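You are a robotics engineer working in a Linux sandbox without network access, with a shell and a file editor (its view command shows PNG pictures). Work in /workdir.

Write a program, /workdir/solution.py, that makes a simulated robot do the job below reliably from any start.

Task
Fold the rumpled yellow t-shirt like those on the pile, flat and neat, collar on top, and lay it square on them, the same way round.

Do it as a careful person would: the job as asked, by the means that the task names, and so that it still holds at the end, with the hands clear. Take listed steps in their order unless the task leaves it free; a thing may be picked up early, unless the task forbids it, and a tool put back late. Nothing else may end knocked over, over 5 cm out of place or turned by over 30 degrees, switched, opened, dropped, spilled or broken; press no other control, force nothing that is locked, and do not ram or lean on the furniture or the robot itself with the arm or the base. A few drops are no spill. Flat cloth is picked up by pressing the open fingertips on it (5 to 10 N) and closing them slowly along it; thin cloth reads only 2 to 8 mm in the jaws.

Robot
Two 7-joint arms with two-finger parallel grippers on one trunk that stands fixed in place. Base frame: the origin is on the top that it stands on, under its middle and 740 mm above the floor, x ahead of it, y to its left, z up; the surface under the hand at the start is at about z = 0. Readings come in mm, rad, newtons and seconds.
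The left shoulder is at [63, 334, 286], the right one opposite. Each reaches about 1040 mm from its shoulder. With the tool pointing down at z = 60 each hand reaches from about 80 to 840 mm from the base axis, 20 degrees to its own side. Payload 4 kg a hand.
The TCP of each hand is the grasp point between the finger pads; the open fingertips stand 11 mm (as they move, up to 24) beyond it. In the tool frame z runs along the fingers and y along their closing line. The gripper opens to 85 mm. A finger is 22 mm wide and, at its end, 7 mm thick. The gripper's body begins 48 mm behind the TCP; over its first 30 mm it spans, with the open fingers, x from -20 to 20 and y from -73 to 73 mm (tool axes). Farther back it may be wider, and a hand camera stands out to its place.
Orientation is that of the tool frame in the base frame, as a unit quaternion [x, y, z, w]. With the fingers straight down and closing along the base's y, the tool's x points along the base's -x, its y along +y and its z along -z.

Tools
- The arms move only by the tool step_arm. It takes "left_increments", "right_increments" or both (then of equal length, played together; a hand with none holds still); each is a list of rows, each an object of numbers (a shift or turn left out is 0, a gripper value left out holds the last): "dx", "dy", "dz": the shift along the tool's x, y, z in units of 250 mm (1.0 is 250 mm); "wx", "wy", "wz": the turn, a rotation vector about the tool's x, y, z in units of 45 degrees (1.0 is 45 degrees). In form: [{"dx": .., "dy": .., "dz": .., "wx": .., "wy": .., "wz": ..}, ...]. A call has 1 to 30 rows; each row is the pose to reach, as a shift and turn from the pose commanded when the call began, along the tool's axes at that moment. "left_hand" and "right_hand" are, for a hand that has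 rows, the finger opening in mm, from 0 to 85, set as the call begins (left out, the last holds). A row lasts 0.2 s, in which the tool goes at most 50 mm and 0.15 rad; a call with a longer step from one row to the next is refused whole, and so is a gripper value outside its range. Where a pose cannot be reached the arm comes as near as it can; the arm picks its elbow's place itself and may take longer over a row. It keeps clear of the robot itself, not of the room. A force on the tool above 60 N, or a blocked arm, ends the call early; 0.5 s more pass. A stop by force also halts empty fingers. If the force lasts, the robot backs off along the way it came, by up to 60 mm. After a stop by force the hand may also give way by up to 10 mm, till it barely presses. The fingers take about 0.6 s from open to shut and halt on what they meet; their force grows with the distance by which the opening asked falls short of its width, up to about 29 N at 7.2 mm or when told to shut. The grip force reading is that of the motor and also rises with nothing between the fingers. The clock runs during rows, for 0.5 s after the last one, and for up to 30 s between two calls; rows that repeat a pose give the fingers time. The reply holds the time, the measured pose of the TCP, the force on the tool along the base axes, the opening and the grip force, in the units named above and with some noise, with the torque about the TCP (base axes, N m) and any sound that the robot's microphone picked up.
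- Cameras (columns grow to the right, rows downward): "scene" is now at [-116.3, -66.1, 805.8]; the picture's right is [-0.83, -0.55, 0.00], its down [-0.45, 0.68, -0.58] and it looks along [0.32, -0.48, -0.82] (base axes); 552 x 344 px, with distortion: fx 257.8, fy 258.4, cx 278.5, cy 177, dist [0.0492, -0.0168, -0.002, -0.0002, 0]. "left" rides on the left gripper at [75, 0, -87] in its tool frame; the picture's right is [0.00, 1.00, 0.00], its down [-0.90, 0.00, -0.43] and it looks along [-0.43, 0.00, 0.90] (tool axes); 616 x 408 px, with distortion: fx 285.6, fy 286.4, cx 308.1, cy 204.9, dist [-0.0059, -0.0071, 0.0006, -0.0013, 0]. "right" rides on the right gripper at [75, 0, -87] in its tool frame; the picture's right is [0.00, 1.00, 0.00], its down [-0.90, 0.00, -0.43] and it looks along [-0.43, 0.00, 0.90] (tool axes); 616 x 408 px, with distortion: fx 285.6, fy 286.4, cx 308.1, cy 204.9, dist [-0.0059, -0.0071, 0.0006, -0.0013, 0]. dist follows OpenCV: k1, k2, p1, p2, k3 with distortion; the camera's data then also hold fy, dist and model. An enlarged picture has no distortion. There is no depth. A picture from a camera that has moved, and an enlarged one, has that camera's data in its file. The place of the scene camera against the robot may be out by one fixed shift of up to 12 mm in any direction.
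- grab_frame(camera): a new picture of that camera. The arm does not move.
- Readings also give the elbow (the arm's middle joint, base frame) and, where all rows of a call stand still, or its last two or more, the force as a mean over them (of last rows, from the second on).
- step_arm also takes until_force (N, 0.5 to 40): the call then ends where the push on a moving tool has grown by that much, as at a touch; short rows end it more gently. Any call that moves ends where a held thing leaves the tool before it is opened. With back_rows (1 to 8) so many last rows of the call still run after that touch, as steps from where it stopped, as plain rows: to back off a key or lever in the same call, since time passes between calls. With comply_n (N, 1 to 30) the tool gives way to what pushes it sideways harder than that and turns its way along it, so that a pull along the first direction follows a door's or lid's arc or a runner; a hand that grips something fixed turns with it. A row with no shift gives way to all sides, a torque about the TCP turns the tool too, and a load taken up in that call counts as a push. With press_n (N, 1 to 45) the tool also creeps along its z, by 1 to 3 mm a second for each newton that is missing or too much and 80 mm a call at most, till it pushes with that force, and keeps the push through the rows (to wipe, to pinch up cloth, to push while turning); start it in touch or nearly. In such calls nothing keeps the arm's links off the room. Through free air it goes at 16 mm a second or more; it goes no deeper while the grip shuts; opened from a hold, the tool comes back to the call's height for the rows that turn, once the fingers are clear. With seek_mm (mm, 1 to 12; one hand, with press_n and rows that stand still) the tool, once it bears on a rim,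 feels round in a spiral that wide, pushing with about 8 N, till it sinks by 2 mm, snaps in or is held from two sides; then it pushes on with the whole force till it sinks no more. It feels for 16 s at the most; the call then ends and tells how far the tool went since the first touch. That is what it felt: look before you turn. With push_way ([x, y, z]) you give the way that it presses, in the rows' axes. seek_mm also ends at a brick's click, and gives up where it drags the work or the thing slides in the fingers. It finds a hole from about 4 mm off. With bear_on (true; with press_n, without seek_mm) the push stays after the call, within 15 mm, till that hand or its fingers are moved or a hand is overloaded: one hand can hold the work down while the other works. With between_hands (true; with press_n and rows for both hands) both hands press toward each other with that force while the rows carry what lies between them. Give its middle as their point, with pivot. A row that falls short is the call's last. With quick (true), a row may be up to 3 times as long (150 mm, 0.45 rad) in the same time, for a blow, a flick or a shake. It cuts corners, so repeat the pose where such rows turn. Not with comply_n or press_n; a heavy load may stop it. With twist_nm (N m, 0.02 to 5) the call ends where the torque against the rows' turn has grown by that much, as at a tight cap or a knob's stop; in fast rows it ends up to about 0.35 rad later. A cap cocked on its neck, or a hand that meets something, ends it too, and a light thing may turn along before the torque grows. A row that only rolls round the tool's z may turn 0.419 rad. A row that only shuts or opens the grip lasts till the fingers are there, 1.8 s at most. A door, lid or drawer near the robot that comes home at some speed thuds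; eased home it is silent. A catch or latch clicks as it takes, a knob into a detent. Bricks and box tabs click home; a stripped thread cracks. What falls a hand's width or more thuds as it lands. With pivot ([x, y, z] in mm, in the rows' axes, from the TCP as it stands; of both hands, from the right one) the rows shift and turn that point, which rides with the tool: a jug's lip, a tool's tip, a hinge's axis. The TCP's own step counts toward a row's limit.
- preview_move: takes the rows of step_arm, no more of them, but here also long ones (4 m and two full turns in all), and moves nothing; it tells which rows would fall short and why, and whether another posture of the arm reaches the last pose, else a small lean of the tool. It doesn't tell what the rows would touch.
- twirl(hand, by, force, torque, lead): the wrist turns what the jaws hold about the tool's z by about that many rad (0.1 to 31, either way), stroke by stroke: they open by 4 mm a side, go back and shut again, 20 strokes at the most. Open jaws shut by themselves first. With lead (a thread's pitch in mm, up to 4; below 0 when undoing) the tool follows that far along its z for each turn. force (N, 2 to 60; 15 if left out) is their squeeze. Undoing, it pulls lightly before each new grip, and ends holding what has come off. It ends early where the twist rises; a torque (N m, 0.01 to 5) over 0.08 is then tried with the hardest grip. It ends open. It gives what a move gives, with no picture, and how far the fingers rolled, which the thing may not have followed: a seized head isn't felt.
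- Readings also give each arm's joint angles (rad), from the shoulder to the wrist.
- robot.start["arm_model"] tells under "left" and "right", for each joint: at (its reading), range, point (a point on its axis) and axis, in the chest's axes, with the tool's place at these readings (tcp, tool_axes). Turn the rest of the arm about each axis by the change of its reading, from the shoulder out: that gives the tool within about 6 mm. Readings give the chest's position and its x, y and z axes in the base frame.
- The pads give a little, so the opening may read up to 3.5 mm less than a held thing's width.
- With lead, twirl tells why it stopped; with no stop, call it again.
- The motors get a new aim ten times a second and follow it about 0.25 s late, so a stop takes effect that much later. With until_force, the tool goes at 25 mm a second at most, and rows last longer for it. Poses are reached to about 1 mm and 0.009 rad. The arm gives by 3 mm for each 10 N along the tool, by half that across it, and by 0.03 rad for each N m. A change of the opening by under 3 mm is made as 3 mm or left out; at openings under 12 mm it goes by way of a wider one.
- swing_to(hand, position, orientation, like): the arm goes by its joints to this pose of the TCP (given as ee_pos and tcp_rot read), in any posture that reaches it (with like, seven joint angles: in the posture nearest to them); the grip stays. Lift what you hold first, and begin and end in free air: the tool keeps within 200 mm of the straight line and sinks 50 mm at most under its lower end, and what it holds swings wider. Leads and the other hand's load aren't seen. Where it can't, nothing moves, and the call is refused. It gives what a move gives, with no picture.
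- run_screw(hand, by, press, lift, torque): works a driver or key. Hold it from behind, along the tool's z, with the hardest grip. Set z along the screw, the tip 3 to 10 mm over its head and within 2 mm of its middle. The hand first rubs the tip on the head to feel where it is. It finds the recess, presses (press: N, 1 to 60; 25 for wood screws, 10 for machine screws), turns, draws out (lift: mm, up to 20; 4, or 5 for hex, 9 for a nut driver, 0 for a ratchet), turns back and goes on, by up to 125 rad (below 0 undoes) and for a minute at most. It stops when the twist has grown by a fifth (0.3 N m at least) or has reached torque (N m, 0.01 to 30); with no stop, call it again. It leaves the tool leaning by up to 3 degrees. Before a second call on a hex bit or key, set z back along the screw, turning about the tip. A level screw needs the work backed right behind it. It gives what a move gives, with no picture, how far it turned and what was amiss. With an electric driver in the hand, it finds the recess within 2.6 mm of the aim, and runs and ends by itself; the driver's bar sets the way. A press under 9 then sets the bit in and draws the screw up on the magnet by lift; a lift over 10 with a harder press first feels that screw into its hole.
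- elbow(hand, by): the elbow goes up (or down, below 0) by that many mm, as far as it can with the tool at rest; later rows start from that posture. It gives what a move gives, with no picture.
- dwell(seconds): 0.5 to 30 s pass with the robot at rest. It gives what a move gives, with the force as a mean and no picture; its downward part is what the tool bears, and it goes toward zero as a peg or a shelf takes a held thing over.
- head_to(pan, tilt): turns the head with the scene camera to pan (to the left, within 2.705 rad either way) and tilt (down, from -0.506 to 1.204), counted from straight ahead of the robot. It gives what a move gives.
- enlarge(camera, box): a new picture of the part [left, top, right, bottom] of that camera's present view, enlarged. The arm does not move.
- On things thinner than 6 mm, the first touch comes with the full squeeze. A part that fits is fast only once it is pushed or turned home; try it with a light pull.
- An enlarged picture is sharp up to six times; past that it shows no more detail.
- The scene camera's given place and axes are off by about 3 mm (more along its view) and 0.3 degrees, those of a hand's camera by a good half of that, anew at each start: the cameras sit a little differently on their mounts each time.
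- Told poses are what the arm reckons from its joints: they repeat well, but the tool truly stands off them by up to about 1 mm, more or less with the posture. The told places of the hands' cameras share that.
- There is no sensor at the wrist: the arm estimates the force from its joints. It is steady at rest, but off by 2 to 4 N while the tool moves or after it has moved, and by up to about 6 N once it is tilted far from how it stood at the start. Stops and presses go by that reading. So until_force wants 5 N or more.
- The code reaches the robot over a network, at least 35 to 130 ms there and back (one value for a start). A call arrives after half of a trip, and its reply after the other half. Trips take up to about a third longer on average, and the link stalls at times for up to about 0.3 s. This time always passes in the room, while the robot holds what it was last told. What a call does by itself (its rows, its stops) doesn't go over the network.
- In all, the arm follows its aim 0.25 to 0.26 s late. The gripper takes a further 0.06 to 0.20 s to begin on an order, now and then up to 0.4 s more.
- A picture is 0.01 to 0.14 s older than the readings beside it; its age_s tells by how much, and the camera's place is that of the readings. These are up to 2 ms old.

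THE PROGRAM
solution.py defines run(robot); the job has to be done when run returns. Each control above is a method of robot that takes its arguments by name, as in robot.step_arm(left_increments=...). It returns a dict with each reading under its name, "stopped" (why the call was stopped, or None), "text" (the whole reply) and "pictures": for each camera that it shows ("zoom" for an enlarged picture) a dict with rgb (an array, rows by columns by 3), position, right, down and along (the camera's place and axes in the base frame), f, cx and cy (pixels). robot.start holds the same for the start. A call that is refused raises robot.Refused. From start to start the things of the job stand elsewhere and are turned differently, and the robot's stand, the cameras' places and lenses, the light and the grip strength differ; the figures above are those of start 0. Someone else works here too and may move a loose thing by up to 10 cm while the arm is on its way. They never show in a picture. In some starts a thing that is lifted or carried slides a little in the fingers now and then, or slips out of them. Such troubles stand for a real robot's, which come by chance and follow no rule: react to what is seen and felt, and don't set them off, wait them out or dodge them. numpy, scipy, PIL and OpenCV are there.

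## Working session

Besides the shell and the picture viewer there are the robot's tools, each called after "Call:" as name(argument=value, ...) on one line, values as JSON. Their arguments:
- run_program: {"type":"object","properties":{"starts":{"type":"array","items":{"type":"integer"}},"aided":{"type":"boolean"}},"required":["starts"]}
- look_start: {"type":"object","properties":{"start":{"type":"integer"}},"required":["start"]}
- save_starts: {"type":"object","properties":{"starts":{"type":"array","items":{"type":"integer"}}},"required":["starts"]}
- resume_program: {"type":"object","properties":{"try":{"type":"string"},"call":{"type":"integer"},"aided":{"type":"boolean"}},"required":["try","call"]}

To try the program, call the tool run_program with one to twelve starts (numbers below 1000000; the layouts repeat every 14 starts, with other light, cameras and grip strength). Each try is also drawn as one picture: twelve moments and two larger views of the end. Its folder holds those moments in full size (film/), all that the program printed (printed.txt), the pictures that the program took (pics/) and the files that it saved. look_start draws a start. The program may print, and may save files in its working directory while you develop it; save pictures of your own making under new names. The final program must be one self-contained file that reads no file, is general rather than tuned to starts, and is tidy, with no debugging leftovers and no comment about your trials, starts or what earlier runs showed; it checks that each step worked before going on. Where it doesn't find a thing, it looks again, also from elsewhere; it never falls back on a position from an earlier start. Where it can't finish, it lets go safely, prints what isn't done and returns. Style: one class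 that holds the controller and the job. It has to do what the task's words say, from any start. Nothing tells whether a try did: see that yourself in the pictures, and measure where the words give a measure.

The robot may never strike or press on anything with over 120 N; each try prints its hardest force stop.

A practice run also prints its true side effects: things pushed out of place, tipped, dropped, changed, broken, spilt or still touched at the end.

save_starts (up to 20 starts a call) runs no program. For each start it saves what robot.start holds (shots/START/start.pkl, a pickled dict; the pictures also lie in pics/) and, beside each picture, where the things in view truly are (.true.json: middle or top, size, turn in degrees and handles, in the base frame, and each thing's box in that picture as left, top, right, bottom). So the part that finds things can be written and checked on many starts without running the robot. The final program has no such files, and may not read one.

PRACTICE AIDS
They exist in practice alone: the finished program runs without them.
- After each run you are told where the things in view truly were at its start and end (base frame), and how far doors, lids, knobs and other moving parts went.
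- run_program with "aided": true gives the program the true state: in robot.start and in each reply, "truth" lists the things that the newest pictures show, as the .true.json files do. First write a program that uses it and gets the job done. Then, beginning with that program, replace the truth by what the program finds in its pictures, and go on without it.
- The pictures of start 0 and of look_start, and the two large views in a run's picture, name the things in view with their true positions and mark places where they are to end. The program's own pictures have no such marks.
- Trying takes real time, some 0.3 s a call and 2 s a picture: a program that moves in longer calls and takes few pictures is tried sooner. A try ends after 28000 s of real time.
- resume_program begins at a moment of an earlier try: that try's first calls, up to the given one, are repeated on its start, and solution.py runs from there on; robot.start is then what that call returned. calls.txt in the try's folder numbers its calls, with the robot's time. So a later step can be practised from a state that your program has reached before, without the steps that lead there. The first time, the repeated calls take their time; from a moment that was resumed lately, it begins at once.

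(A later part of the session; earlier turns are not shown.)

View /workdir/v/s.png

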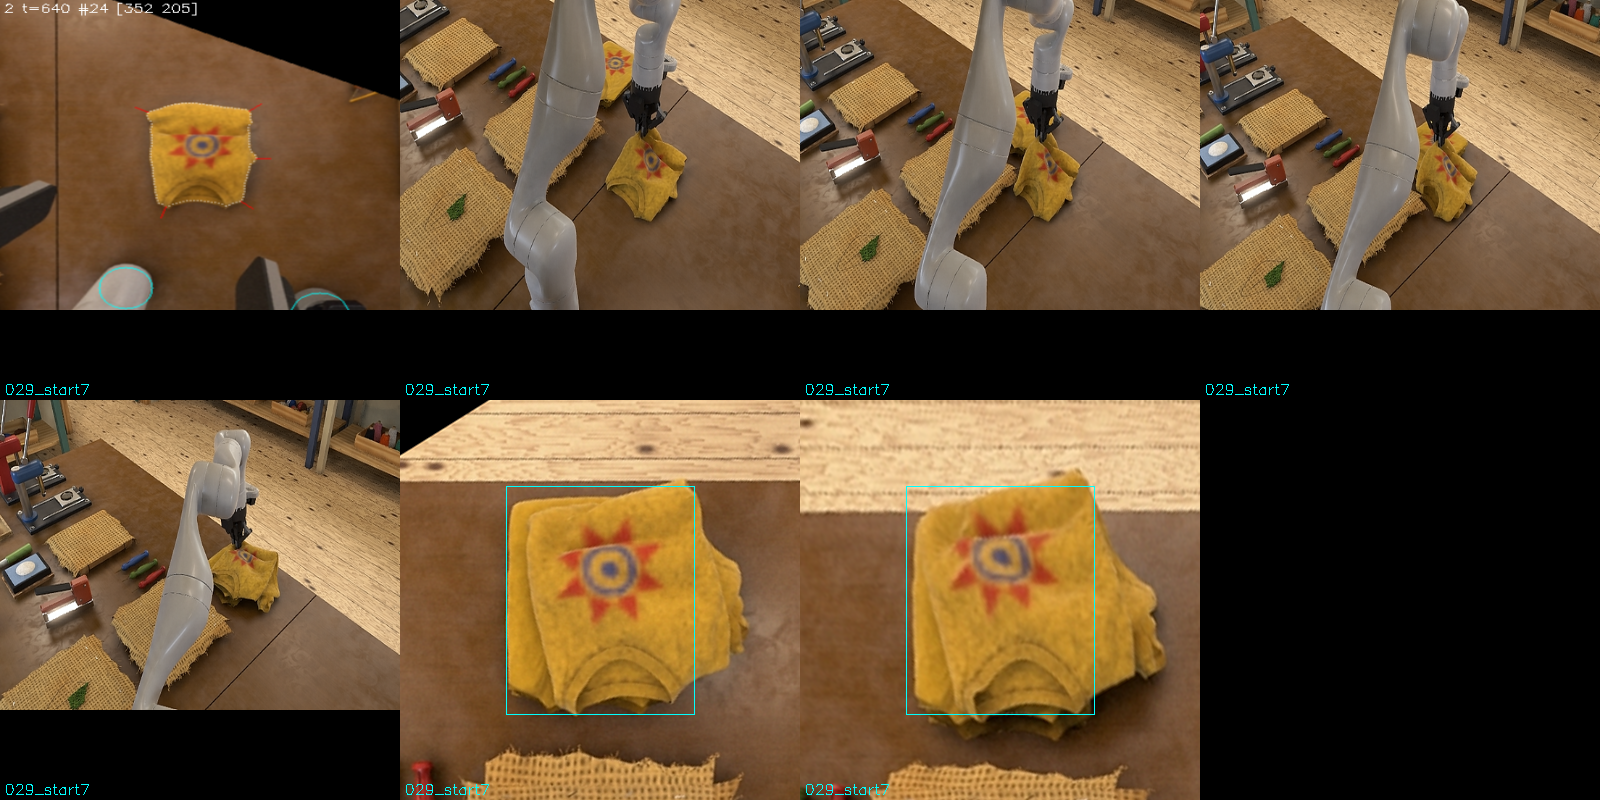

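```bash
cd /workdir; ls; ls dev; wc -l dev/core.py; cat dev/core.py | head -520
```

```text
__pycache__
dev
pics
runs
shots
solution.py
start0
v
base.py
core.py
core_v1.py
core_v2.py
endv.py
job25.py
job29.py
last.sh
mk.sh
mk2.sh
near.py
off.py
prof.py
shots.py
smoke.py
t1.py
t2.py
t3.py
t4.py
t5.py
t6.py
t7.py
t8.py
t9.py
viz.py
wrap.py
1123 dev/core.py
"""Folds a rumpled t-shirt and lays it on the pile of folded ones.

Lengths are in mm and angles in rad, in the base frame. A pose of a hand is
(x, y, z, yaw, lean x, lean y): the fingers point down and lean toward the lean
vector. A track is a list of (x, y, z, line), where line is the direction of the
jaws' closing line. On the shirt, v runs from the hem to the collar and u to the
left of that.
"""
import itertools
from types import SimpleNamespace

import cv2
import numpy as np
from scipy.optimize import minimize
from scipy.spatial.transform import Rotation

HANDS = ("left", "right")
SIDE = {"left": 1, "right": -1}
OTHER = {"left": "right", "right": "left"}
UPPER_ARM, FOREARM, TOOL = 420.8, 314.3, 309.5
DOWN = Rotation.from_quat([0, 1, 0, 0])
# Spheres that enclose the wrist, gripper and camera: tool x, tool z, radius.
TOOL_SPHERES = np.array([[0, -310, 46], [0, -245, 42], [0, -180, 46], [48, -190, 42],
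                         [0, -115, 45], [72, -95, 28], [0, -60, 48], [0, -5, 33]], float)
RADII = np.array([48, 48, 48, 48, 48, 42, 42, *TOOL_SPHERES[:, 2]])
LEANS = np.array([(a, b) for a in np.arange(-6, 7) * 0.15 for b in np.arange(-6, 7) * 0.15
                  if np.hypot(a, b) < 0.91])
TOUCH_Z = 28          # height of the TCP with the fingertips just over the table
PARKED = 0.6          # how far outward an idle arm is turned
PERCH_Z = 540         # height at which the arms pass over whatever stands on the table
LOW, TALL = 60, 440   # least and greatest height assumed for whatever stands on the table
FEASIBLE = 150        # highest cost of a plan that is carried out
LIFTS = 14            # most lifts spent on spreading the shirt out

CELL, ORIGIN, GRID = 2.0, np.array([-250.0, -1000.0]), (700, 1000)

HALF_BODY, LENGTH = 158, 430
HALF_SHIRT = [(HALF_BODY, 0), (HALF_BODY, 250), (195, 237), (240, 325), (150, 385), (55, 430), (0, 420)]


def unit(angle):
    return np.stack([np.cos(angle), np.sin(angle)], -1)


def bearing(vector):
    return np.arctan2(vector[..., 1], vector[..., 0])


def wrap(angle, period=2 * np.pi):
    return (angle + period / 2) % period - period / 2


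def norm(vector):
    vector = np.asarray(vector)
    return np.sqrt(np.einsum("...i,...i", vector, vector))


def excess(value):
    """Cost of overstepping a limit by so many mm."""
    return (np.maximum(value, 0) / 10) ** 2


def rotation(pose):
    return Rotation.from_rotvec([pose[5], -pose[4], 0]) * Rotation.from_rotvec([0, 0, pose[3]]) * DOWN


def to_table(frame, points):
    """Points (u, v) of a frame (x, y, direction of v) in the base frame."""
    points = np.asarray(points, float)
    return frame[:2] + points[..., :1] * unit(frame[2] + np.pi / 2) + points[..., 1:] * unit(frame[2])


def to_frame(frame, points):
    return (np.asarray(points) - frame[:2]) @ np.array([unit(frame[2] + np.pi / 2), unit(frame[2])]).T


def sample(grid, points):
    """Values of a map of the table at these points."""
    cells = ((np.asarray(points)[..., :2] - ORIGIN) / CELL).astype(np.float32)
    flat = cells.reshape(1, -1, 2) if cells.ndim < 3 else cells
    return cv2.remap(grid, flat, None, cv2.INTER_LINEAR, borderMode=cv2.BORDER_REPLICATE).reshape(cells.shape[:-1])


def disc(radius):
    size = 2 * int(round(radius / CELL)) + 1
    return cv2.getStructuringElement(cv2.MORPH_ELLIPSE, (size, size))


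def depth_map(mask):
    """Distance to the edge of a mask: positive inside, negative outside."""
    mask = mask.astype(np.uint8)
    return CELL * (cv2.distanceTransform(mask, cv2.DIST_L2, 5) - cv2.distanceTransform(1 - mask, cv2.DIST_L2, 5))


class Trouble(Exception):
    """A step did not go as planned."""


class ShirtFolder:
    def __init__(self, robot):
        self.robot = robot
        self.reply = robot.dwell(seconds=0.5)
        model, chest = robot.start["arm_model"], np.array(self.reply["chest position"])
        self.shoulder = {h: chest + [*model[h]["point"][0][:2], model[h]["point"][1][2]] for h in HANDS}
        self.cells = ORIGIN + CELL * np.stack(np.meshgrid(*map(np.arange, GRID)), -1)
        self.room = np.full(GRID[::-1], 1000, np.float32)
        self.floor_cost = None
        self.pile = None
        self.shirt_at = None
        self.work = None
        self.work_middle = None
        self.released = None
        self.random = np.random.default_rng(0)
        self.pose = {}
        self.read_poses(HANDS)

    # ------------------------------------------------------------------ planning

    def azimuth(self, hand, point):
        return bearing(np.asarray(point)[..., :2] - self.shoulder[hand][:2])

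    def posture(self, hand, poses, tall=TALL):
        """Enclosing spheres, cost and joint angles of the elbow-up arm, for each of the poses."""
        point, yaw, leans = poses[:, :3], poses[:, 3], poses[:, 4:]
        tilt = Rotation.from_rotvec(np.c_[leans[:, 1], -leans[:, 0], np.zeros(len(leans))])
        tool_z, tool_x = tilt.apply([0, 0, -1]), tilt.apply(np.c_[-unit(yaw), np.zeros(len(leans))])
        shoulder, wrist = self.shoulder[hand], point - TOOL * tool_z
        reach, radius, azimuth = norm(wrist - shoulder), norm((wrist - shoulder)[:, :2]), self.azimuth(hand, wrist)
        rise = np.arctan2(wrist[:, 2] - shoulder[2], radius) + np.arccos(np.clip(
            (reach ** 2 + UPPER_ARM ** 2 - FOREARM ** 2) / (2 * UPPER_ARM * reach), -1, 1))
        upper = np.c_[unit(azimuth) * np.cos(rise)[:, None], np.sin(rise)]
        elbow = shoulder + UPPER_ARM * upper
        fore = (wrist - elbow) / norm(wrist - elbow)[:, None]
        hinge, level_hinge = np.cross(fore, tool_z), np.c_[unit(azimuth + np.pi / 2), np.zeros(len(leans))]
        bend = np.arccos(np.clip((fore * tool_z).sum(1), -1, 1))
        twist = np.arctan2((np.cross(level_hinge, hinge) * fore).sum(1), (level_hinge * hinge).sum(1))
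        roll = np.arctan2((tool_x * hinge).sum(1), (tool_x * np.cross(tool_z, hinge)).sum(1))
        plain_roll = yaw - azimuth - np.pi
        roll = plain_roll + wrap(roll - plain_roll)

        spheres = np.stack([shoulder + upper * UPPER_ARM * k for k in (0, 0.25, 0.5, 0.75, 1)]
                           + [elbow + (wrist - elbow) * k for k in (0.33, 0.67)]
                           + [point + x * tool_x + z * tool_z for x, z, _ in TOOL_SPHERES], 1)
        height = spheres[..., 2]
        room = np.maximum(sample(self.room, spheres), 0)
        cost = 0.2 * excess(25 + RADII - np.hypot(room, np.maximum(height - tall, 0)))[:, 2:].sum(1)
        cost += 25 * excess(8 + RADII[-1] - np.hypot(room[:, -1], np.maximum(height[:, -1] - min(tall, LOW), 0)))
        cost += excess(RADII + 8 - height)[:, :-1].sum(1)
        for (x, y), top, width in [((0, 0), 450, 32), (self.shoulder["left"][:2], 300, 50),
                                   (self.shoulder["right"][:2], 300, 50)]:
            gap = np.hypot(norm(spheres[:, 5:, :2] - [x, y]), np.maximum(height[:, 5:] - top, 0)) - RADII[5:] - width
            cost += 2 * excess(20 - gap).sum(1)
        cost += 3 * (excess(262 - reach) + excess(reach - 715) + excess(90 - radius) + excess(300 * (bend - 1.88))
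                     + excess(300 * (abs(roll) - 2.7)))
        cost += excess(200 * (0.25 - bend)) + excess(50 * (abs(twist) - 1.2)) + 3 * norm(leans) ** 2
        sign = -SIDE[hand]
        joints = np.c_[sign * azimuth, np.pi / 2 - rise, np.zeros(len(leans)),
                       np.arccos(np.clip((upper * fore).sum(1), -1, 1)), -sign * twist, bend, sign * roll]
        return spheres.astype(np.float32), cost, joints

    def choices(self, hand, track, holding, tall):
        """For each usable way round of the jaws: the best leans at every point of the track."""
        if holding:
            turns = [track[0, 3] + np.pi / 2 + np.pi * round((self.pose[hand][3] - track[0, 3] - np.pi / 2) / np.pi)]
        else:
            ideal = self.azimuth(hand, track[len(track) // 2]) + np.pi - (track[len(track) // 2, 3] - track[0, 3])
            first = ideal + wrap(track[0, 3] + np.pi / 2 - ideal, np.pi)
            turns = [first, first - np.copysign(np.pi, first - ideal)]
        leans = []
        for line, *fixed in track[:, 3:]:
            along, across = (np.arange(-10, 11)[:, None] * 0.07 if np.isnan(lean) else np.array([[lean]]) for lean in fixed)
            leans.append(LEANS if np.isnan(fixed).all() else along * unit(line) + across * unit(line + np.pi / 2))
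        if holding:
            leans[0] = self.pose[hand][None, 4:]
        counts = [len(options) for options in leans]
        found = []
        for turn in turns:
            poses = np.c_[np.repeat(track[:, :4] + [0, 0, 0, turn - track[0, 3]], counts, 0), np.concatenate(leans)]
            spheres, cost, _ = self.posture(hand, poses, tall)
            steps = []
            for part in np.split(np.arange(len(poses)), np.cumsum(counts)[:-1]):
                best = part[np.argsort(cost[part])[:36]]
                steps.append(SimpleNamespace(poses=poses[best], spheres=spheres[best], cost=cost[best]))
            found.append((sum(step.cost[0] for step in steps), steps))
        least = min(total for total, _ in found)
        return [steps for total, steps in found if total < least + 30]

    @staticmethod
    def crowding(first, second):
        """Cost of the two arms' nearness, for every pair of their postures."""
        a, b = first.transpose(1, 0, 2), second.transpose(1, 0, 2)
        bound_a, bound_b = (RADII + norm(arm - arm[:, :1]).max(1) for arm in (a, b))
        i, j = np.nonzero(norm(a[:, None, 0] - b[:, 0]) < bound_a[:, None] + bound_b + 70)
        squared = norm(a)[i, :, None] ** 2 + norm(b)[j, None] ** 2 - 2 * a[i] @ b[j].transpose(0, 2, 1)
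        gap = (np.sqrt(abs(squared)) - np.float32(RADII[i] + RADII[j])[:, None, None]).min(0, initial=70)
        return 0.15 * excess(70 - gap) + 4 * excess(30 - gap)

    def plan(self, tracks, holding=False, tall=TALL):
        """Picks yaws and leans along the tracks, so that the arms reach and keep clear.

        A point of a track may go on with a fixed lean along the closing line and one across it.
        The plan holds its cost, the hands' poses, and where among these the points are.
        """
        hands = list(tracks)
        keys = np.array([[(*point, np.nan, np.nan)[:6] for point in tracks[h]] for h in hands], float)
        parts = np.ceil(np.maximum(norm(np.diff(keys[..., :3], axis=1)) / 110,
                                   abs(np.diff(keys[..., 3], axis=1)) / 0.6).max(0) + 1e-6).astype(int)
        marks = np.r_[0, np.cumsum(parts)]
        options = [self.choices(h, np.c_[tuple(np.interp(np.arange(marks[-1] + 1), marks, c) for c in key.T)], holding, tall)
                   for h, key in zip(hands, keys)]
        idle = OTHER[hands[0]]
        parked = self.posture(idle, self.perch_pose(idle, SIDE[idle] * PARKED)[None])[0]
        best = None
        for arms in itertools.product(*options):
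            total, history = 0, []
            for i, steps in enumerate(zip(*arms)):
                if i:
                    sources = []
                    for axis, (arm, step) in enumerate(zip(arms, steps)):
                        change = 12 * norm(step.poses[:, None, 4:] - arm[i - 1].poses[:, 4:]) ** 2
                        moved = np.moveaxis(total, axis, -1)[..., None, :] + change
                        sources.append(np.moveaxis(moved.argmin(-1), -1, axis))
                        total = np.moveaxis(moved.min(-1), -1, axis)
                    history.append(sources)
                if len(steps) == 1:
                    total = total + steps[0].cost + self.crowding(steps[0].spheres, parked)[:, 0]
                else:
                    total = total + steps[0].cost[:, None] + steps[1].cost + self.crowding(steps[0].spheres, steps[1].spheres)
            if best is None or total.min() < best[0].min():
                best = total, history, arms
        total, history, arms = best
        picks = [list(np.unravel_index(total.argmin(), total.shape))]
        for sources in reversed(history):
            pick = list(picks[0])
            for axis in reversed(range(len(hands))):
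                pick[axis] = sources[axis][tuple(pick)]
            picks.insert(0, pick)
        poses = {h: np.array([step.poses[pick[k]] for step, pick in zip(arms[k], picks)]) for k, h in enumerate(hands)}
        return SimpleNamespace(cost=float(total.min()), poses=poses, marks=marks)

    def way_up(self, hand, start):
        """Track from a point near the table to the arm's perch, high up beside its shoulder."""
        x, y, z, line = start[:4]
        radius = norm(np.array([x, y]) - self.shoulder[hand][:2])
        outward = unit(self.azimuth(hand, start))
        high = self.shoulder[hand][:2] + max(radius, 230) * outward
        return [(x, y, z + 80, line), (*high, max(z + 80, np.clip(1250 - 1.3 * radius, 150, 490)), line),
                (*(self.shoulder[hand][:2] + 190 * outward), PERCH_Z, line)]

    def plan_visit(self, tracks, tilt=0.0, leave=True, tall=TALL):
        """Plans tracks that begin with a pinch, with the way there from the perches and back."""
        whole = {}
        for h, (first, *rest) in tracks.items():
            over, *higher = self.way_up(h, first)
            leans = (-tilt, *first[5:])
            whole[h] = [*higher[::-1], (*over, *leans), (*first[:4], *leans), *rest,
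                        *(self.way_up(h, [first, *rest][-1]) if leave else [])]
        return self.plan(whole, tall=tall)

    # -------------------------------------------------------------------- moving

    def read_poses(self, hands):
        for h in hands:
            turn, place = Rotation.from_quat(self.reply[h + "_tcp_rot"]), np.array(self.reply[h + "_ee_pos"])
            along = turn.apply([0, 0, 1])
            lean = along[:2] / np.sinc(np.arccos(np.clip(-along[2], -1, 1)) / np.pi)
            yaw = (Rotation.from_rotvec([lean[1], -lean[0], 0]).inv() * turn * DOWN.inv()).as_rotvec()[2]
            near = self.pose[h][3] if h in self.pose else (
                self.azimuth(h, place) + np.pi - SIDE[h] * self.reply[h + "_joint angles"][6])
            self.pose[h] = np.array([*place, near + wrap(yaw - near), *lean])

    def here(self, hand):
        return np.array([*self.pose[hand][:3], self.pose[hand][3] - np.pi / 2])

    def step(self, rows, opening=None, **options):
        """One call of step_arm through these poses; tells whether the hands got to the last."""
        for h, poses in rows.items():
            back = rotation(self.pose[h]).inv()
            options[h + "_increments"] = [
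                dict(zip(("dx", "dy", "dz", "wx", "wy", "wz"),
                         map(float, (*back.apply(pose[:3] - self.pose[h][:3]) / 250,
                                     *(back * rotation(pose)).as_rotvec() / (np.pi / 4))))) for pose in poses]
            if opening is not None:
                options[h + "_hand"] = float(opening)
        self.reply = self.robot.step_arm(**options)
        arrived = not self.reply["stopped"] and all(
            norm(self.reply[h + "_ee_pos"] - poses[-1][:3]) < 8
            and (Rotation.from_quat(self.reply[h + "_tcp_rot"]).inv() * rotation(poses[-1])).magnitude() < 0.06
            for h, poses in rows.items())
        self.pose.update({h: np.array(poses[-1]) for h, poses in rows.items()})
        if not arrived or "press_n" in options:
            self.read_poses(rows)
        return arrived

    def follow(self, poses, stride=46, opening=None):
        """Moves the hands together through these poses, stride mm a row."""
        hands = list(poses)
        ahead = np.array([poses[h] for h in hands], float)
        options = {"quick": True} if stride > 50 else {}
        setbacks = 0
        while True:
            path = np.concatenate([np.array([self.pose[h] for h in hands])[:, None], ahead], 1)
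            legs = np.diff(path, axis=1)
            turn = abs(legs[..., 3]) + norm(legs[..., 4:])
            clock = np.r_[0, np.cumsum(np.maximum(norm(legs[..., :3]) / stride,
                                                  turn / (0.38 if options else 0.14)).max(0) + 1e-6)]
            times = np.linspace(0, clock[-1], int(clock[-1]) + 2)[1:31]
            rows = {h: np.c_[tuple(np.interp(times, clock, c) for c in path[k].T)] for k, h in enumerate(hands)}
            if self.step(rows, opening, **options):
                reached = times[-1]
            else:
                setbacks += 1
                if "left the tool" in self.reply["text"]:
                    raise Trouble("the shirt slipped out of the fingers")
                if setbacks > 2 or max(norm(np.array(self.reply[h + "_ft_force"])) for h in hands) > 25:
                    raise Trouble("an arm was held up")
                reached = times[np.argmin(sum(norm(rows[h][:, :3] - self.pose[h][:3]) for h in hands))] - 0.5
            ahead = ahead[:, clock[1:] > reached + 1e-9]
            if not ahead.shape[1]:
                return

    def carry_out(self, plan, first, last, stride=46, opening=None):
        """Follows a plan from one point of its tracks to another."""
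        span = slice(plan.marks[first] + 1, plan.marks[last] + 1)
        self.follow({h: poses[span] for h, poses in plan.poses.items()}, stride, opening)

    def stay(self, hands, rows=1, opening=None, **options):
        self.step({h: [self.pose[h]] * rows for h in hands}, opening, **options)

    def swing(self, hand, pose):
        joints = self.posture(hand, pose[None])[2][0]
        try:
            self.reply = self.robot.swing_to(hand=hand, position=pose[:3].tolist(),
                                             orientation=rotation(pose).as_quat().tolist(), like=joints.tolist())
        except self.robot.Refused as refusal:
            raise Trouble(f"the {hand} arm cannot swing there") from refusal
        self.pose[hand] = pose.copy()
        if norm(self.reply[hand + "_ee_pos"] - pose[:3]) > 10:
            del self.pose[hand]
            self.read_poses([hand])
            raise Trouble(f"the {hand} arm was held up")

    def perch_pose(self, hand, azimuth):
        return np.array([*(self.shoulder[hand][:2] + 190 * unit(azimuth)), PERCH_Z, azimuth + np.pi, *(0.35 * unit(azimuth))])

    def park(self, hand, outward=PARKED):
        pose = self.perch_pose(hand, SIDE[hand] * outward)
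        if abs(pose - self.pose[hand]).max() > 1:
            self.swing(hand, pose)

    def withdraw(self):
        """Takes both hands up to their perches from wherever they are."""
        tracks = {}
        for h in HANDS:
            track = self.way_up(h, self.here(h))
            tracks[h] = [self.here(h), *([track[-1]] * 3 if self.pose[h][2] > 480 else track)]
        self.carry_out(self.plan(tracks, holding=True), 0, -1)

    def holds(self, hand):
        return 0.6 < self.reply[hand + "_width"] < 18

    def pinch(self, plan, opening):
        """Goes down to the first pinch of a visit and gathers the cloth there."""
        hands = list(plan.poses)
        if len(hands) == 1:
            self.park(OTHER[hands[0]])
        for h in hands:
            self.swing(h, plan.poses[h][0])
        self.carry_out(plan, 0, 2, 110, opening)
        low = {h: plan.poses[h][plan.marks[3]] for h in hands}
        if min(sample(self.room, pose) for pose in low.values()) > 55:
            self.carry_out(plan, 2, 3, 35)
        else:
            self.follow({h: [0.5 * (self.pose[h] + low[h])] for h in hands}, 20)
            self.step({h: np.linspace(self.pose[h], low[h], 9)[1:] for h in hands}, until_force=9)
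            if self.pose[hands[0]][2] > low[hands[0]][2] + 12:
                raise Trouble("something is in the way of the fingers")
        self.stay(hands, 3, press_n=7)
        for _ in range(5):
            before = {h: self.reply[h + "_width"] for h in hands}
            self.stay(hands, 2, opening=0, press_n=7)
            if all(self.reply[h + "_gripper_force"] > 14 or self.reply[h + "_width"] < 9
                   or before[h] - self.reply[h + "_width"] < 0.5 for h in hands):
                break
        if min(self.reply[h + "_gripper_force"] for h in hands) < 14:
            self.step({h: [self.pose[h] + [0, 0, 5, 0, 0, 0]] * 3 for h in hands})
        if not all(self.holds(h) for h in hands):
            raise Trouble("a pinch did not catch the cloth")

    def release(self, plan, opening=26):
        """Lets go at the end of a plan's tracks and returns to the perches."""
        self.released = np.array([self.pose[h][:2] for h in plan.poses])
        self.stay(plan.poses, 2, opening)
        self.carry_out(plan, -4, -3, 35)
        self.carry_out(plan, -3, -1, 110)

    def let_go(self):
        """Puts down whatever is held, opens both hands and withdraws them."""
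        self.read_poses(HANDS)
        hands = [h for h in HANDS if self.holds(h) and self.pose[h][2] > 120]
        if hands:
            low = {h: [self.here(h), [*self.pose[h][:2], 110, self.here(h)[3]]] for h in hands}
            plan = self.plan(low, holding=True)
            if plan.cost < FEASIBLE:
                try:
                    self.carry_out(plan, 0, 1)
                except Trouble:
                    pass
        self.stay(HANDS, 2, 40)
        self.withdraw()

    # -------------------------------------------------------------------- seeing

    def picture(self, camera):
        return self.robot.grab_frame(camera=camera)["pictures"][camera]

    def overhead(self, picture, height):
        """The picture as a map of the level plane at this height, and the cells that it covers."""
        rays = (np.dstack([self.cells, np.full(GRID[::-1], height)]) - picture["position"]) @ np.array(
            [picture["right"], picture["down"], picture["along"]]).T
        x, y = (rays[..., k] / np.maximum(rays[..., 2], 1) for k in (0, 1))
        k1, k2, p1, p2, k3 = picture.get("dist", [0] * 5)
        r2 = np.minimum(x * x + y * y, 2.5)
        gain = 1 + r2 * (k1 + r2 * (k2 + r2 * k3))
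        column = picture["f"] * (x * gain + 2 * p1 * x * y + p2 * (r2 + 2 * x * x)) + picture["cx"]
        row = picture.get("fy", picture["f"]) * (y * gain + p1 * (r2 + 2 * y * y) + 2 * p2 * x * y) + picture["cy"]
        rgb = np.asarray(picture["rgb"], np.float32)
        seen = (rays[..., 2] > 1) & (column > 0) & (column < rgb.shape[1] - 1) & (row > 0) & (row < rgb.shape[0] - 1)
        view = cv2.remap(rgb, column.astype(np.float32), row.astype(np.float32), cv2.INTER_LINEAR)
        return view * seen[..., None], seen

    def yellow_things(self, picture, height, without=None):
        """The large patches of yellow cloth in a picture, largest first."""
        view, seen = self.overhead(picture, height)
        red, green, blue = cv2.split(np.log(cv2.GaussianBlur(view, (0, 0), 0.7) + 12))
        yellowness = (green - blue - 0.5 * (red - green) + 0.25 * (green - 5)) * (red > green + 0.04)
        level = cv2.erode(cv2.GaussianBlur(yellowness, (0, 0), 3), disc(20)).max()
        if level < 0.58:
            return []
        yellow = (yellowness > max(0.5, level - 0.25)) & (cv2.erode(seen.astype(np.uint8), disc(4)) > 0)
        if without is not None:
            yellow &= ~without
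        yellow = cv2.morphologyEx(yellow.astype(np.uint8), cv2.MORPH_OPEN, disc(3))
        if not yellow.any():
            return []
        hue = 2 * green - red - blue
        ink = hue < np.median(hue[yellow > 0]) - 0.45
        rim = cv2.dilate(yellow, disc(8))
        inside, outside = (cv2.GaussianBlur(view * part[..., None], (0, 0), 6)
                           / (cv2.GaussianBlur(part, (0, 0), 6)[..., None] + 1e-6)
                           for part in (np.float32(yellow), np.float32(1 - rim)))
        contrast = inside - outside
        rim &= (((view - (inside + outside) / 2) * contrast).sum(-1) > 0) & (norm(contrast) > 60) & (yellowness > level - 0.6)
        cloth = cv2.morphologyEx(cv2.morphologyEx(yellow | rim, cv2.MORPH_OPEN, disc(3)), cv2.MORPH_CLOSE, disc(10))
        things = []
        for contour in cv2.findContours(cloth, cv2.RETR_EXTERNAL, cv2.CHAIN_APPROX_NONE)[0]:
            if cv2.contourArea(contour) * CELL ** 2 > 12000:
                mask = cv2.drawContours(np.zeros_like(cloth), [contour], 0, 1, -1)
                outline = ORIGIN + CELL * contour[:, 0]
                printed = self.cells[(cv2.erode(mask, disc(10)) > 0) & ink]
                box = cv2.minAreaRect(outline.astype(np.float32))
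                things.append(SimpleNamespace(
                    mask=mask, outline=outline, area=mask.sum() * CELL ** 2, box=box, view=view,
                    middle=np.array(cv2.minEnclosingCircle(outline.astype(np.float32))[0]),
                    squareness=mask.sum() * CELL ** 2 / np.prod(box[1]), ink=len(printed) * CELL ** 2,
                    emblem=printed.mean(0) if len(printed) > 40 else None))
        return sorted(things, key=lambda thing: -thing.area)

    def look_at(self, point, height, back):
        """A picture of a point from the nearer hand's camera, with the hand this high and this far back."""
        hand = min(HANDS, key=lambda h: norm(point - self.shoulder[h][:2]))
        azimuth, distance = self.azimuth(hand, point), norm(point - self.shoulder[hand][:2])
        radius = max(distance - back, 240)
        aim = 0.25 + np.arctan2(distance - radius - 30, height + 110)
        poses = np.array([[*(self.shoulder[hand][:2] + radius * unit(azimuth)), height, azimuth + np.pi, *(lean * unit(azimuth))]
                          for lean in np.linspace(aim, aim + 0.35, 8)])
        pose, perch = poses[np.argmin(self.posture(hand, poses)[1])], self.perch_pose(hand, azimuth)
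        self.park(OTHER[hand])
        self.swing(hand, perch)
        self.follow({hand: [pose]}, 110, 85)
        self.stay([hand])
        picture = self.picture(hand)
        self.follow({hand: [perch]}, 110)
        return picture

    def sweep(self):
        """Pictures of the table from the head, with both arms turned out of the way."""
        for h in HANDS:
            self.park(h, 1.2)
        for pan, tilt in ((0, 1.05), (0.7, 1.0), (-0.7, 1.0), (0, 0.7), (1.4, 1.0), (-1.4, 1.0)):
            self.reply = self.robot.head_to(pan=pan, tilt=tilt)
            yield self.picture("scene")

    def map_table(self, picture, shirt):
        """Maps the bare table: the smooth stretch of the picture on which the shirt lies."""
        view, seen = self.overhead(picture, 0)
        coarse, fine = (np.log(cv2.medianBlur(view.astype(np.uint8), size) + np.float32(45)) for size in (11, 5))
        coarse = cv2.GaussianBlur(coarse, (0, 0), 1.5)
        slope = np.hypot(cv2.Sobel(coarse, -1, 1, 0), cv2.Sobel(coarse, -1, 0, 1)).max(-1) / (8 * CELL)
        bare = ((slope < 0.012) & ((fine - coarse).max(-1) < 0.14) & seen).astype(np.uint8)
        for thing in self.yellow_things(picture, 0, self.pile_cells(60)):
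            bare |= cv2.dilate(thing.mask, disc(34))
        bases = np.min([norm(self.cells - self.shoulder[h][:2]) for h in HANDS], 0)
        bare[(bases < 170) | ((abs(self.cells[..., 1]) < 80) & (self.cells[..., 0] < 150))] = 1
        count, labels, stats, _ = cv2.connectedComponentsWithStats(1 - bare)
        bare[np.isin(labels, np.flatnonzero(stats[:, cv2.CC_STAT_AREA] * CELL ** 2 < 250))] = 1
        labels = cv2.connectedComponents(cv2.morphologyEx(bare, cv2.MORPH_OPEN, disc(45)))[1]
        bare = labels == np.bincount(labels[(shirt.mask > 0) & (labels > 0)], minlength=2).argmax()
        self.room = depth_map(bare & ~self.pile_cells(10))
        farther = np.max([norm(self.cells - self.shoulder[h][:2]) for h in HANDS], 0)
        self.floor_cost = (excess(25 - self.room) + 0.4 * excess(190 - bases) + 3 * excess(80 - norm(self.cells))
                           + 0.1 * excess(farther - 760) + excess(40 - self.cells[..., 0])).astype(np.float32)

    def pile_cells(self, margin):
        local = to_frame(self.pile.frame, self.cells)
        return (abs(local) < self.pile.size / 2 + margin).all(-1)

    @staticmethod
    def packet_frame(thing, toward):
        """Middle, collar direction and size of a folded shirt whose collar points about that way."""
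```

```bash
cd /workdir; sed -n 520,830p dev/core.py
```

```text
        """Middle, collar direction and size of a folded shirt whose collar points about that way."""
        middle, size, angle = thing.box
        quarter = int(round(wrap(toward - np.radians(angle)) / (np.pi / 2)))
        return (np.array([*middle, wrap(np.radians(angle) + quarter * np.pi / 2)]),
                np.array(size if quarter % 2 else size[::-1]) + CELL / 2)


    def survey(self):
        pictures, piles, heaps = [], [], []
        for picture in self.sweep():
            pictures.append(picture)
            for thing in self.yellow_things(picture, 30):
                if norm(thing.middle) < 1150:
                    (piles if thing.squareness > 0.84 and thing.ink > 600 else heaps).append((picture, thing))
            if piles:
                pile = max(piles, key=lambda found: found[1].area)[1]
                heaps = [found for found in heaps if norm(found[1].middle - pile.middle) > 120]
                if heaps:
                    break
        else:
            raise Trouble("the shirt or the pile was not found")
        self.locate_pile(pile.middle)
        shirt = max(heaps, key=lambda found: found[1].area)[1]
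        self.shirt_at = shirt.middle
        self.map_table(pictures[0], shirt)

    def view_pile(self, near, top, height, back):
        picture = self.look_at(near, height, back)
        for thing in self.yellow_things(picture, top):
            if thing.emblem is not None and thing.squareness > 0.8 and norm(thing.middle - near) < 200:
                return picture, thing
        raise Trouble("the pile is not where it was seen")

    def locate_pile(self, near):
        """Measures the pile from above; two views of its print give its height."""
        top = self.pile.top if self.pile else 30
        picture, pile = self.view_pile(near, top, 400, 130)
        if not self.pile:
            other, aslant = self.view_pile(near, top, 480, 480)
            eyes = np.array([picture["position"], other["position"]])
            parallax = np.subtract(*((eyes[:, :2] - [pile.emblem, aslant.emblem]) / (eyes[:, 2:] - top)))
            top = float(np.clip(top + (aslant.emblem - pile.emblem) @ parallax / (parallax @ parallax), 15, 150))
            pile = min(self.yellow_things(picture, top), key=lambda thing: norm(thing.middle - pile.middle))
        frame, size = self.packet_frame(pile, bearing(np.array(pile.box[0]) - pile.emblem))
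        self.pile = SimpleNamespace(frame=frame, size=size + 4, top=top)

    def find_shirt(self, height=5, view_from=PERCH_Z):
        """Looks where the shirt should be, and else for it with the head."""
        for attempt in range(4):
            things = self.yellow_things(self.look_at(self.shirt_at, view_from, view_from / 3), height, self.pile_cells(22))
            if things:
                offset, self.shirt_at = norm(things[0].middle - self.shirt_at), things[0].middle
                if offset < 70 or attempt > 1:
                    things[0].depth = depth_map(things[0].mask)
                    return things[0]
            else:
                for picture in self.sweep():
                    things = self.yellow_things(picture, 25, self.pile_cells(45))
                    if things:
                        self.shirt_at = things[0].middle
                        break
        raise Trouble("the shirt was not found")

    @staticmethod
    def tips(shirt):
        """The corners that stand out of the shirt's outline: place, direction and fill, sharpest first."""
        weights = disc(36).astype(np.float32)
        fill = sample(cv2.filter2D(shirt.mask.astype(np.float32), -1, weights / weights.sum()), shirt.outline)
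        hull = cv2.convexHull(shirt.outline.astype(np.float32))
        found = []
        for i in np.argsort(fill):
            point = shirt.outline[i]
            if (fill[i] < 0.43 and all(norm(point - tip.point) > 50 for tip in found)
                    and cv2.pointPolygonTest(hull, tuple(map(float, point)), True) < 15):
                ring = unit(np.arange(36) * np.pi / 18)
                inward = (ring * sample(shirt.mask, point + 28 * ring)[:, None]).sum(0)
                found.append(SimpleNamespace(point=point, line=bearing(-inward), fill=fill[i]))
        return found

    @staticmethod
    def pattern(left=1000, right=1000):
        """Outline of the flat shirt, cut off where its sides are folded in."""
        half = np.array(HALF_SHIRT, float)
        corners = np.r_[half, half[-2::-1] * [-1, 1], half[:1]]
        run = np.r_[0, np.cumsum(norm(np.diff(corners, axis=0)))]
        points = np.c_[tuple(np.interp(np.arange(0, run[-1], 12), run, c) for c in corners.T)]
        points[:, 0] = np.clip(points[:, 0], -right, left)
        return points

    def fit(self, shirt, pattern, guess=None):
        """The frame in which the pattern best matches the shirt, and how far its points lie off."""
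        def misfit(place):
            return np.log1p((sample(shirt.depth, to_table(place / [1, 1, 200], pattern)) / 8) ** 2).mean()

        centre, along = self.cells[shirt.mask > 0].mean(0), 218
        starts = [np.array([*(centre - along * unit(a)), 200 * a]) for a in np.arange(36) * np.pi / 18]
        starts = sorted(starts, key=misfit)[:5] if guess is None else [guess * [1, 1, 200]]
        best = min((minimize(misfit, start, method="Nelder-Mead",
                             options={"initial_simplex": start + 15 * np.r_[np.zeros((1, 3)), np.eye(3)],
                                      "xatol": 0.3, "fatol": 1e-3}) for start in starts), key=lambda r: r.fun)
        frame = best.x / [1, 1, 200]
        frame[2] = wrap(frame[2])
        return frame, sample(shirt.depth, to_table(frame, pattern))

    # ------------------------------------------------------------------ spreading

    @staticmethod
    def pair_tracks(starts, stations):
        """Tracks of two hands that go from their starts through stations (x, y, z, angle, span).

        x, y is the middle between the hands and angle the direction from the right to the left one.
        """
        gap = np.subtract(starts["left"], starts["right"])[:2]
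        first = np.pi / 2 + wrap(bearing(gap) - np.pi / 2)
        last = np.array([*np.add(starts["left"], starts["right"])[:3] / 2, first, norm(gap)])
        tracks = {h: [starts[h]] for h in HANDS}
        for station in np.array(stations, float):
            for share in np.linspace(0, 1, int(abs(station[3] - last[3]) / 0.5) + 2)[1:]:
                x, y, z, angle, span = last + share * (station - last)
                for h in HANDS:
                    tracks[h].append((*([x, y] + SIDE[h] * span / 2 * unit(angle)), z, starts[h][3] + angle - first))
            last = station
        return tracks

    @staticmethod
    def slope(end, heading, length, drag=0):
        """Points down which a hanging shirt is lowered, so that it comes to lie behind the end."""
        points = [(length + 40, length + 55), (length + 10, length - 10), (length - 50, length - 40), (20, 50)]
        return [(*(end - back * unit(heading)), z) for back, z in [*np.add(points, (drag, 0)), (0, 32)]]

    def lay_places(self, width, length, headings, count):
        """The best few ends and headings for laying a cloth of this size on the bare table."""
        ends = self.cells[::15, ::15][self.floor_cost[::15, ::15] < 5]
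        patch = np.array(list(itertools.product(np.linspace(-width / 2, width / 2, 7), np.linspace(-length, 0, 7))))
        places = []
        for heading in headings:
            points = ends[:, None] + to_table(np.array([0, 0, heading]), patch)
            costs = np.minimum(sample(self.floor_cost, points), 200).mean(1)
            costs += 0.5 * (norm(points.mean(1) - self.work_middle) / 100) ** 2
            for _ in range(3):
                best = np.argmin(costs)
                places.append((costs[best], ends[best], heading))
                costs = costs + 1e3 * (norm(ends - ends[best]) < 50)
        return sorted(places, key=lambda place: place[0])[:count]

    def plan_lay(self, tracks):
        return self.plan({h: [*track, *self.way_up(h, track[-1])] for h, track in tracks.items()}, holding=True)

    def draw_out(self, shirt):
        """Lifts the shirt by one tip and lays it down stretched out behind the hand."""
        tips = self.tips(shirt) or [SimpleNamespace(point=shirt.outline[0], fill=0.5,
                                                    line=bearing(shirt.outline[0] - shirt.middle))]
        grasps = []
        for tip, h in itertools.product(tips, HANDS):
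            start = self.tip_grip(tip)
            cost = self.plan_visit({h: [start]}, leave=False).cost
            grasps.append((cost + 60 * tip.fill + 6 * self.random.random(), h, start))
        _, hand, start = min(grasps, key=lambda grasp: grasp[0])
        best = None
        for floor, end, heading in self.lay_places(120, 500, np.arange(16) * np.pi / 8, 14):
            turn = wrap(self.azimuth(hand, end) - self.azimuth(hand, start))
            track = [start, (*start[:2], 200, start[3]), *((*p, start[3] + turn) for p in self.slope(end, heading, 490))]
            plan = self.plan_visit({hand: track})
            if best is None or plan.cost + 4 * floor < best[0]:
                best = plan.cost + 4 * floor, plan, end - 230 * unit(heading)
        _, plan, middle = best
        if plan.cost > 4 * FEASIBLE:
            raise Trouble("the shirt is out of reach")
        self.pinch(plan, 40)
        self.carry_out(plan, 3, -4)
        self.shirt_at = middle
        self.release(plan, 40)

    @staticmethod
    def tip_grip(tip):
        return (*(tip.point - 19 * unit(tip.line)), TOUCH_Z, tip.line)

    def plan_lift(self, left, right, slack=4):
        """Plans to pinch the shirt at two places and to hang it from them over the middle of the table."""
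        gap = np.subtract(left, right)[:2]
        angle, span = np.pi / 2 + wrap(bearing(gap) - np.pi / 2), norm(gap) - slack
        if abs(angle - np.pi / 2) > 2.0:
            return SimpleNamespace(cost=np.inf)
        stations = [(*np.add(left, right)[:2] / 2, 70, angle, span), (*self.work_middle, 490, np.pi / 2, span)]
        return self.plan_visit(self.pair_tracks({"left": left, "right": right}, stations), leave=False)

    def lift(self, plan, opening, stretch):
        """Hangs the shirt from both hands, with stretch just short of taut; returns their distance."""
        self.pinch(plan, opening)
        self.carry_out(plan, 3, -1)
        if stretch:
            gap = (self.pose["left"] - self.pose["right"])[:2]
            way = {h: SIDE[h] * np.r_[gap / norm(gap), 0, 0, 0, 0] for h in HANDS}
            room = np.clip((540 - norm(gap)) / 2, 5, 145)
            self.step({h: [self.pose[h] + way[h] * d for d in np.linspace(0, room, int(room / 5) + 2)[1:]] for h in HANDS},
                      until_force=5.5)
            self.step({h: [self.pose[h] - stretch * way[h]] for h in HANDS})
        if not all(self.holds(h) for h in HANDS):
            raise Trouble("the shirt slipped out of the fingers")
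        return norm((self.pose["left"] - self.pose["right"])[:2])

    def lay_down(self, span, length, ways, hem_at=None):
        """Lays the hanging shirt on the best free place, in one of the ways (hands' angle, heading).

        With hem_at (0 at the hands, 1 at the far end), the hem's corners are to be in easy reach next.
        """
        starts, best = {h: self.here(h) for h in HANDS}, None
        angles = {heading: angle for angle, heading in ways}
        for floor, end, heading in self.lay_places(span + 110, length, angles, 16):
            plan = self.plan_lay(self.pair_tracks(
                starts, [(*p, angles[heading], span) for p in self.slope(end, heading, length)]))
            cost = plan.cost + 4 * floor
            if hem_at is not None and (best is None or cost < best[0]):
                frame = np.array([*(end - hem_at * length * unit(heading)), heading + np.pi * (1 - hem_at)])
                cost += min(self.plan_lift(*((*to_table(frame, (s * 144, 14)), TOUCH_Z, frame[2] + s * 2.36)
                                             for s in (1, -1))).cost, 1000)
            if best is None or cost < best[0]:
                best = cost, plan, end - 0.45 * length * unit(heading)
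        self.finish_lay(*best[1:])

    def finish_lay(self, plan, middle):
        if plan.cost > 2 * FEASIBLE:
            raise Trouble("there is no room to lay the shirt down")
        self.carry_out(plan, 0, -4)
        self.shirt_at = middle
        self.release(plan, 40)

    def find_hem(self, shirt, tips):
        """The two tips that look most like the hem's corners, left one first, and how well they do."""
        inner = np.array(list(itertools.product(np.linspace(-0.44, 0.44, 9), np.linspace(20, 200, 7))))
        outer = np.r_[[(u, -30) for u in np.linspace(-0.5, 0.5, 9)],
                      [(u, v) for u in (-0.62, 0.62) for v in np.linspace(10, 170, 6)]]
        best = 0, None
        for left, right in itertools.permutations(tips, 2):
            span = norm(left.point - right.point)
            if 250 < span < 345:
                frame = np.array([*(left.point + right.point) / 2, bearing(left.point - right.point) - np.pi / 2])
                covered, spilled = (sample(shirt.mask, to_table(frame, part * [span, 1])).mean() for part in (inner, outer))
                score = covered - spilled - abs(span - 2 * HALF_BODY + 6) / 400
                if score > best[0]:
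                    best = score, (left, right)
        return best

    def flaws(self, shirt, frame):
        """The shirt's frame, and by how many mm its sides, top, length and sleeves fall short of lying flat."""
        pattern = self.pattern()
        sides = pattern[(abs(pattern[:, 0]) == HALF_BODY) & (pattern[:, 1] > 65) & (pattern[:, 1] < 215)]
        top = pattern[(abs(pattern[:, 0]) < 125) & (pattern[:, 1] > 300)]
        frame, off = self.fit(shirt, np.r_[sides, top], frame)
        local = to_frame(frame, shirt.outline)
        hem = local[(local[:, 1] < 150) & (abs(local[:, 0]) < 135), 1]
        upper = local[local[:, 1] > 215, 0]
        return frame, SimpleNamespace(sides=abs(off[:len(sides)]).max(), top=abs(off[len(sides):]).max(),
                                      hem=np.percentile(hem, 80) if len(hem) else 150,
                                      sleeves=240 - min(upper.max(initial=0), -upper.min(initial=0)))

    def hem_grips(self, frame, hem):
        return [self.tip_grip(tip) for tip in hem], 38, 18

    def shoulder_grips(self, shirt, frame):
        local = to_frame(frame, shirt.outline)
        points = [local[np.argmin(abs(local[:, 0] - s * 140) - 0.3 * local[:, 1])] - (s * 5, 12) for s in (1, -1)]
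        return [(*to_table(frame, p), TOUCH_Z, frame[2] + s * 0.45) for s, p in zip((1, -1), points)], 32, 8

    def drag(self):
        return 0

    def lay_face_down(self, grips, opening, slack, by_hem, face_up, stretch):
        """Lifts the opened shirt by its hem or shoulders, left grip first, and lays it face down.

        Tells whether it is now on the working place; None if the grips are out of reach.
        """
        wanted = grips[::-1] if face_up else grips
        plan = self.plan_lift(*wanted, slack)
        direct = plan.cost < 0.6 * FEASIBLE
        if not direct:
            other = self.plan_lift(*wanted[::-1], slack)
            direct = plan.cost < other.cost
            plan = plan if direct else other
        if plan.cost > FEASIBLE:
            return None
        span = self.lift(plan, opening, 15 * stretch)
        if direct and by_hem:
            end, collar = to_table(self.work, (0, 14)), self.work[2]
            stations = [(*p, collar + np.pi / 2, span) for p in self.slope(end, collar + np.pi, LENGTH, self.drag())]
            self.finish_lay(self.plan_lay(self.pair_tracks({h: self.here(h) for h in HANDS}, stations)),
                            to_table(self.work, (0, 220)))
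            return True
        angles = np.linspace(0.1, np.pi - 0.1, 11) if direct else np.array([-0.25, 0, 0.15, np.pi - 0.15, np.pi, np.pi + 0.25])
        headings = angles + np.pi / 2 * (1 if direct == by_hem else -1)
        self.lay_down(span, LENGTH if by_hem else 390, list(zip(angles, headings)), 0 if by_hem else 1)
        return False

    def flat_enough(self, flaws, lift):
        slack = max(lift - 6, 0)
        return (flaws.sides < 12 + slack and flaws.top < 12 + slack and flaws.hem < 16 + 4 * slack
                and flaws.sleeves < 55 + 2 * slack)

    def spread_out(self):
        """Lifts and lays the shirt until it lies flat, face down, on the working place."""
        last, placed = None, False
        for lift in range(LIFTS):
            shirt = self.find_shirt()
            tips = self.tips(shirt)
            likeness, hem = self.find_hem(shirt, tips)
            try:
                if likeness > 0.75:
                    gap, face_up = hem[0].point - hem[1].point, shirt.ink > 1500
                    frame, flaws = self.flaws(shirt, np.array([*(hem[1].point + gap / 2), bearing(gap) - np.pi / 2]))
                    if placed and shirt.ink < 300 and self.flat_enough(flaws, lift):
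                        return shirt, frame
```

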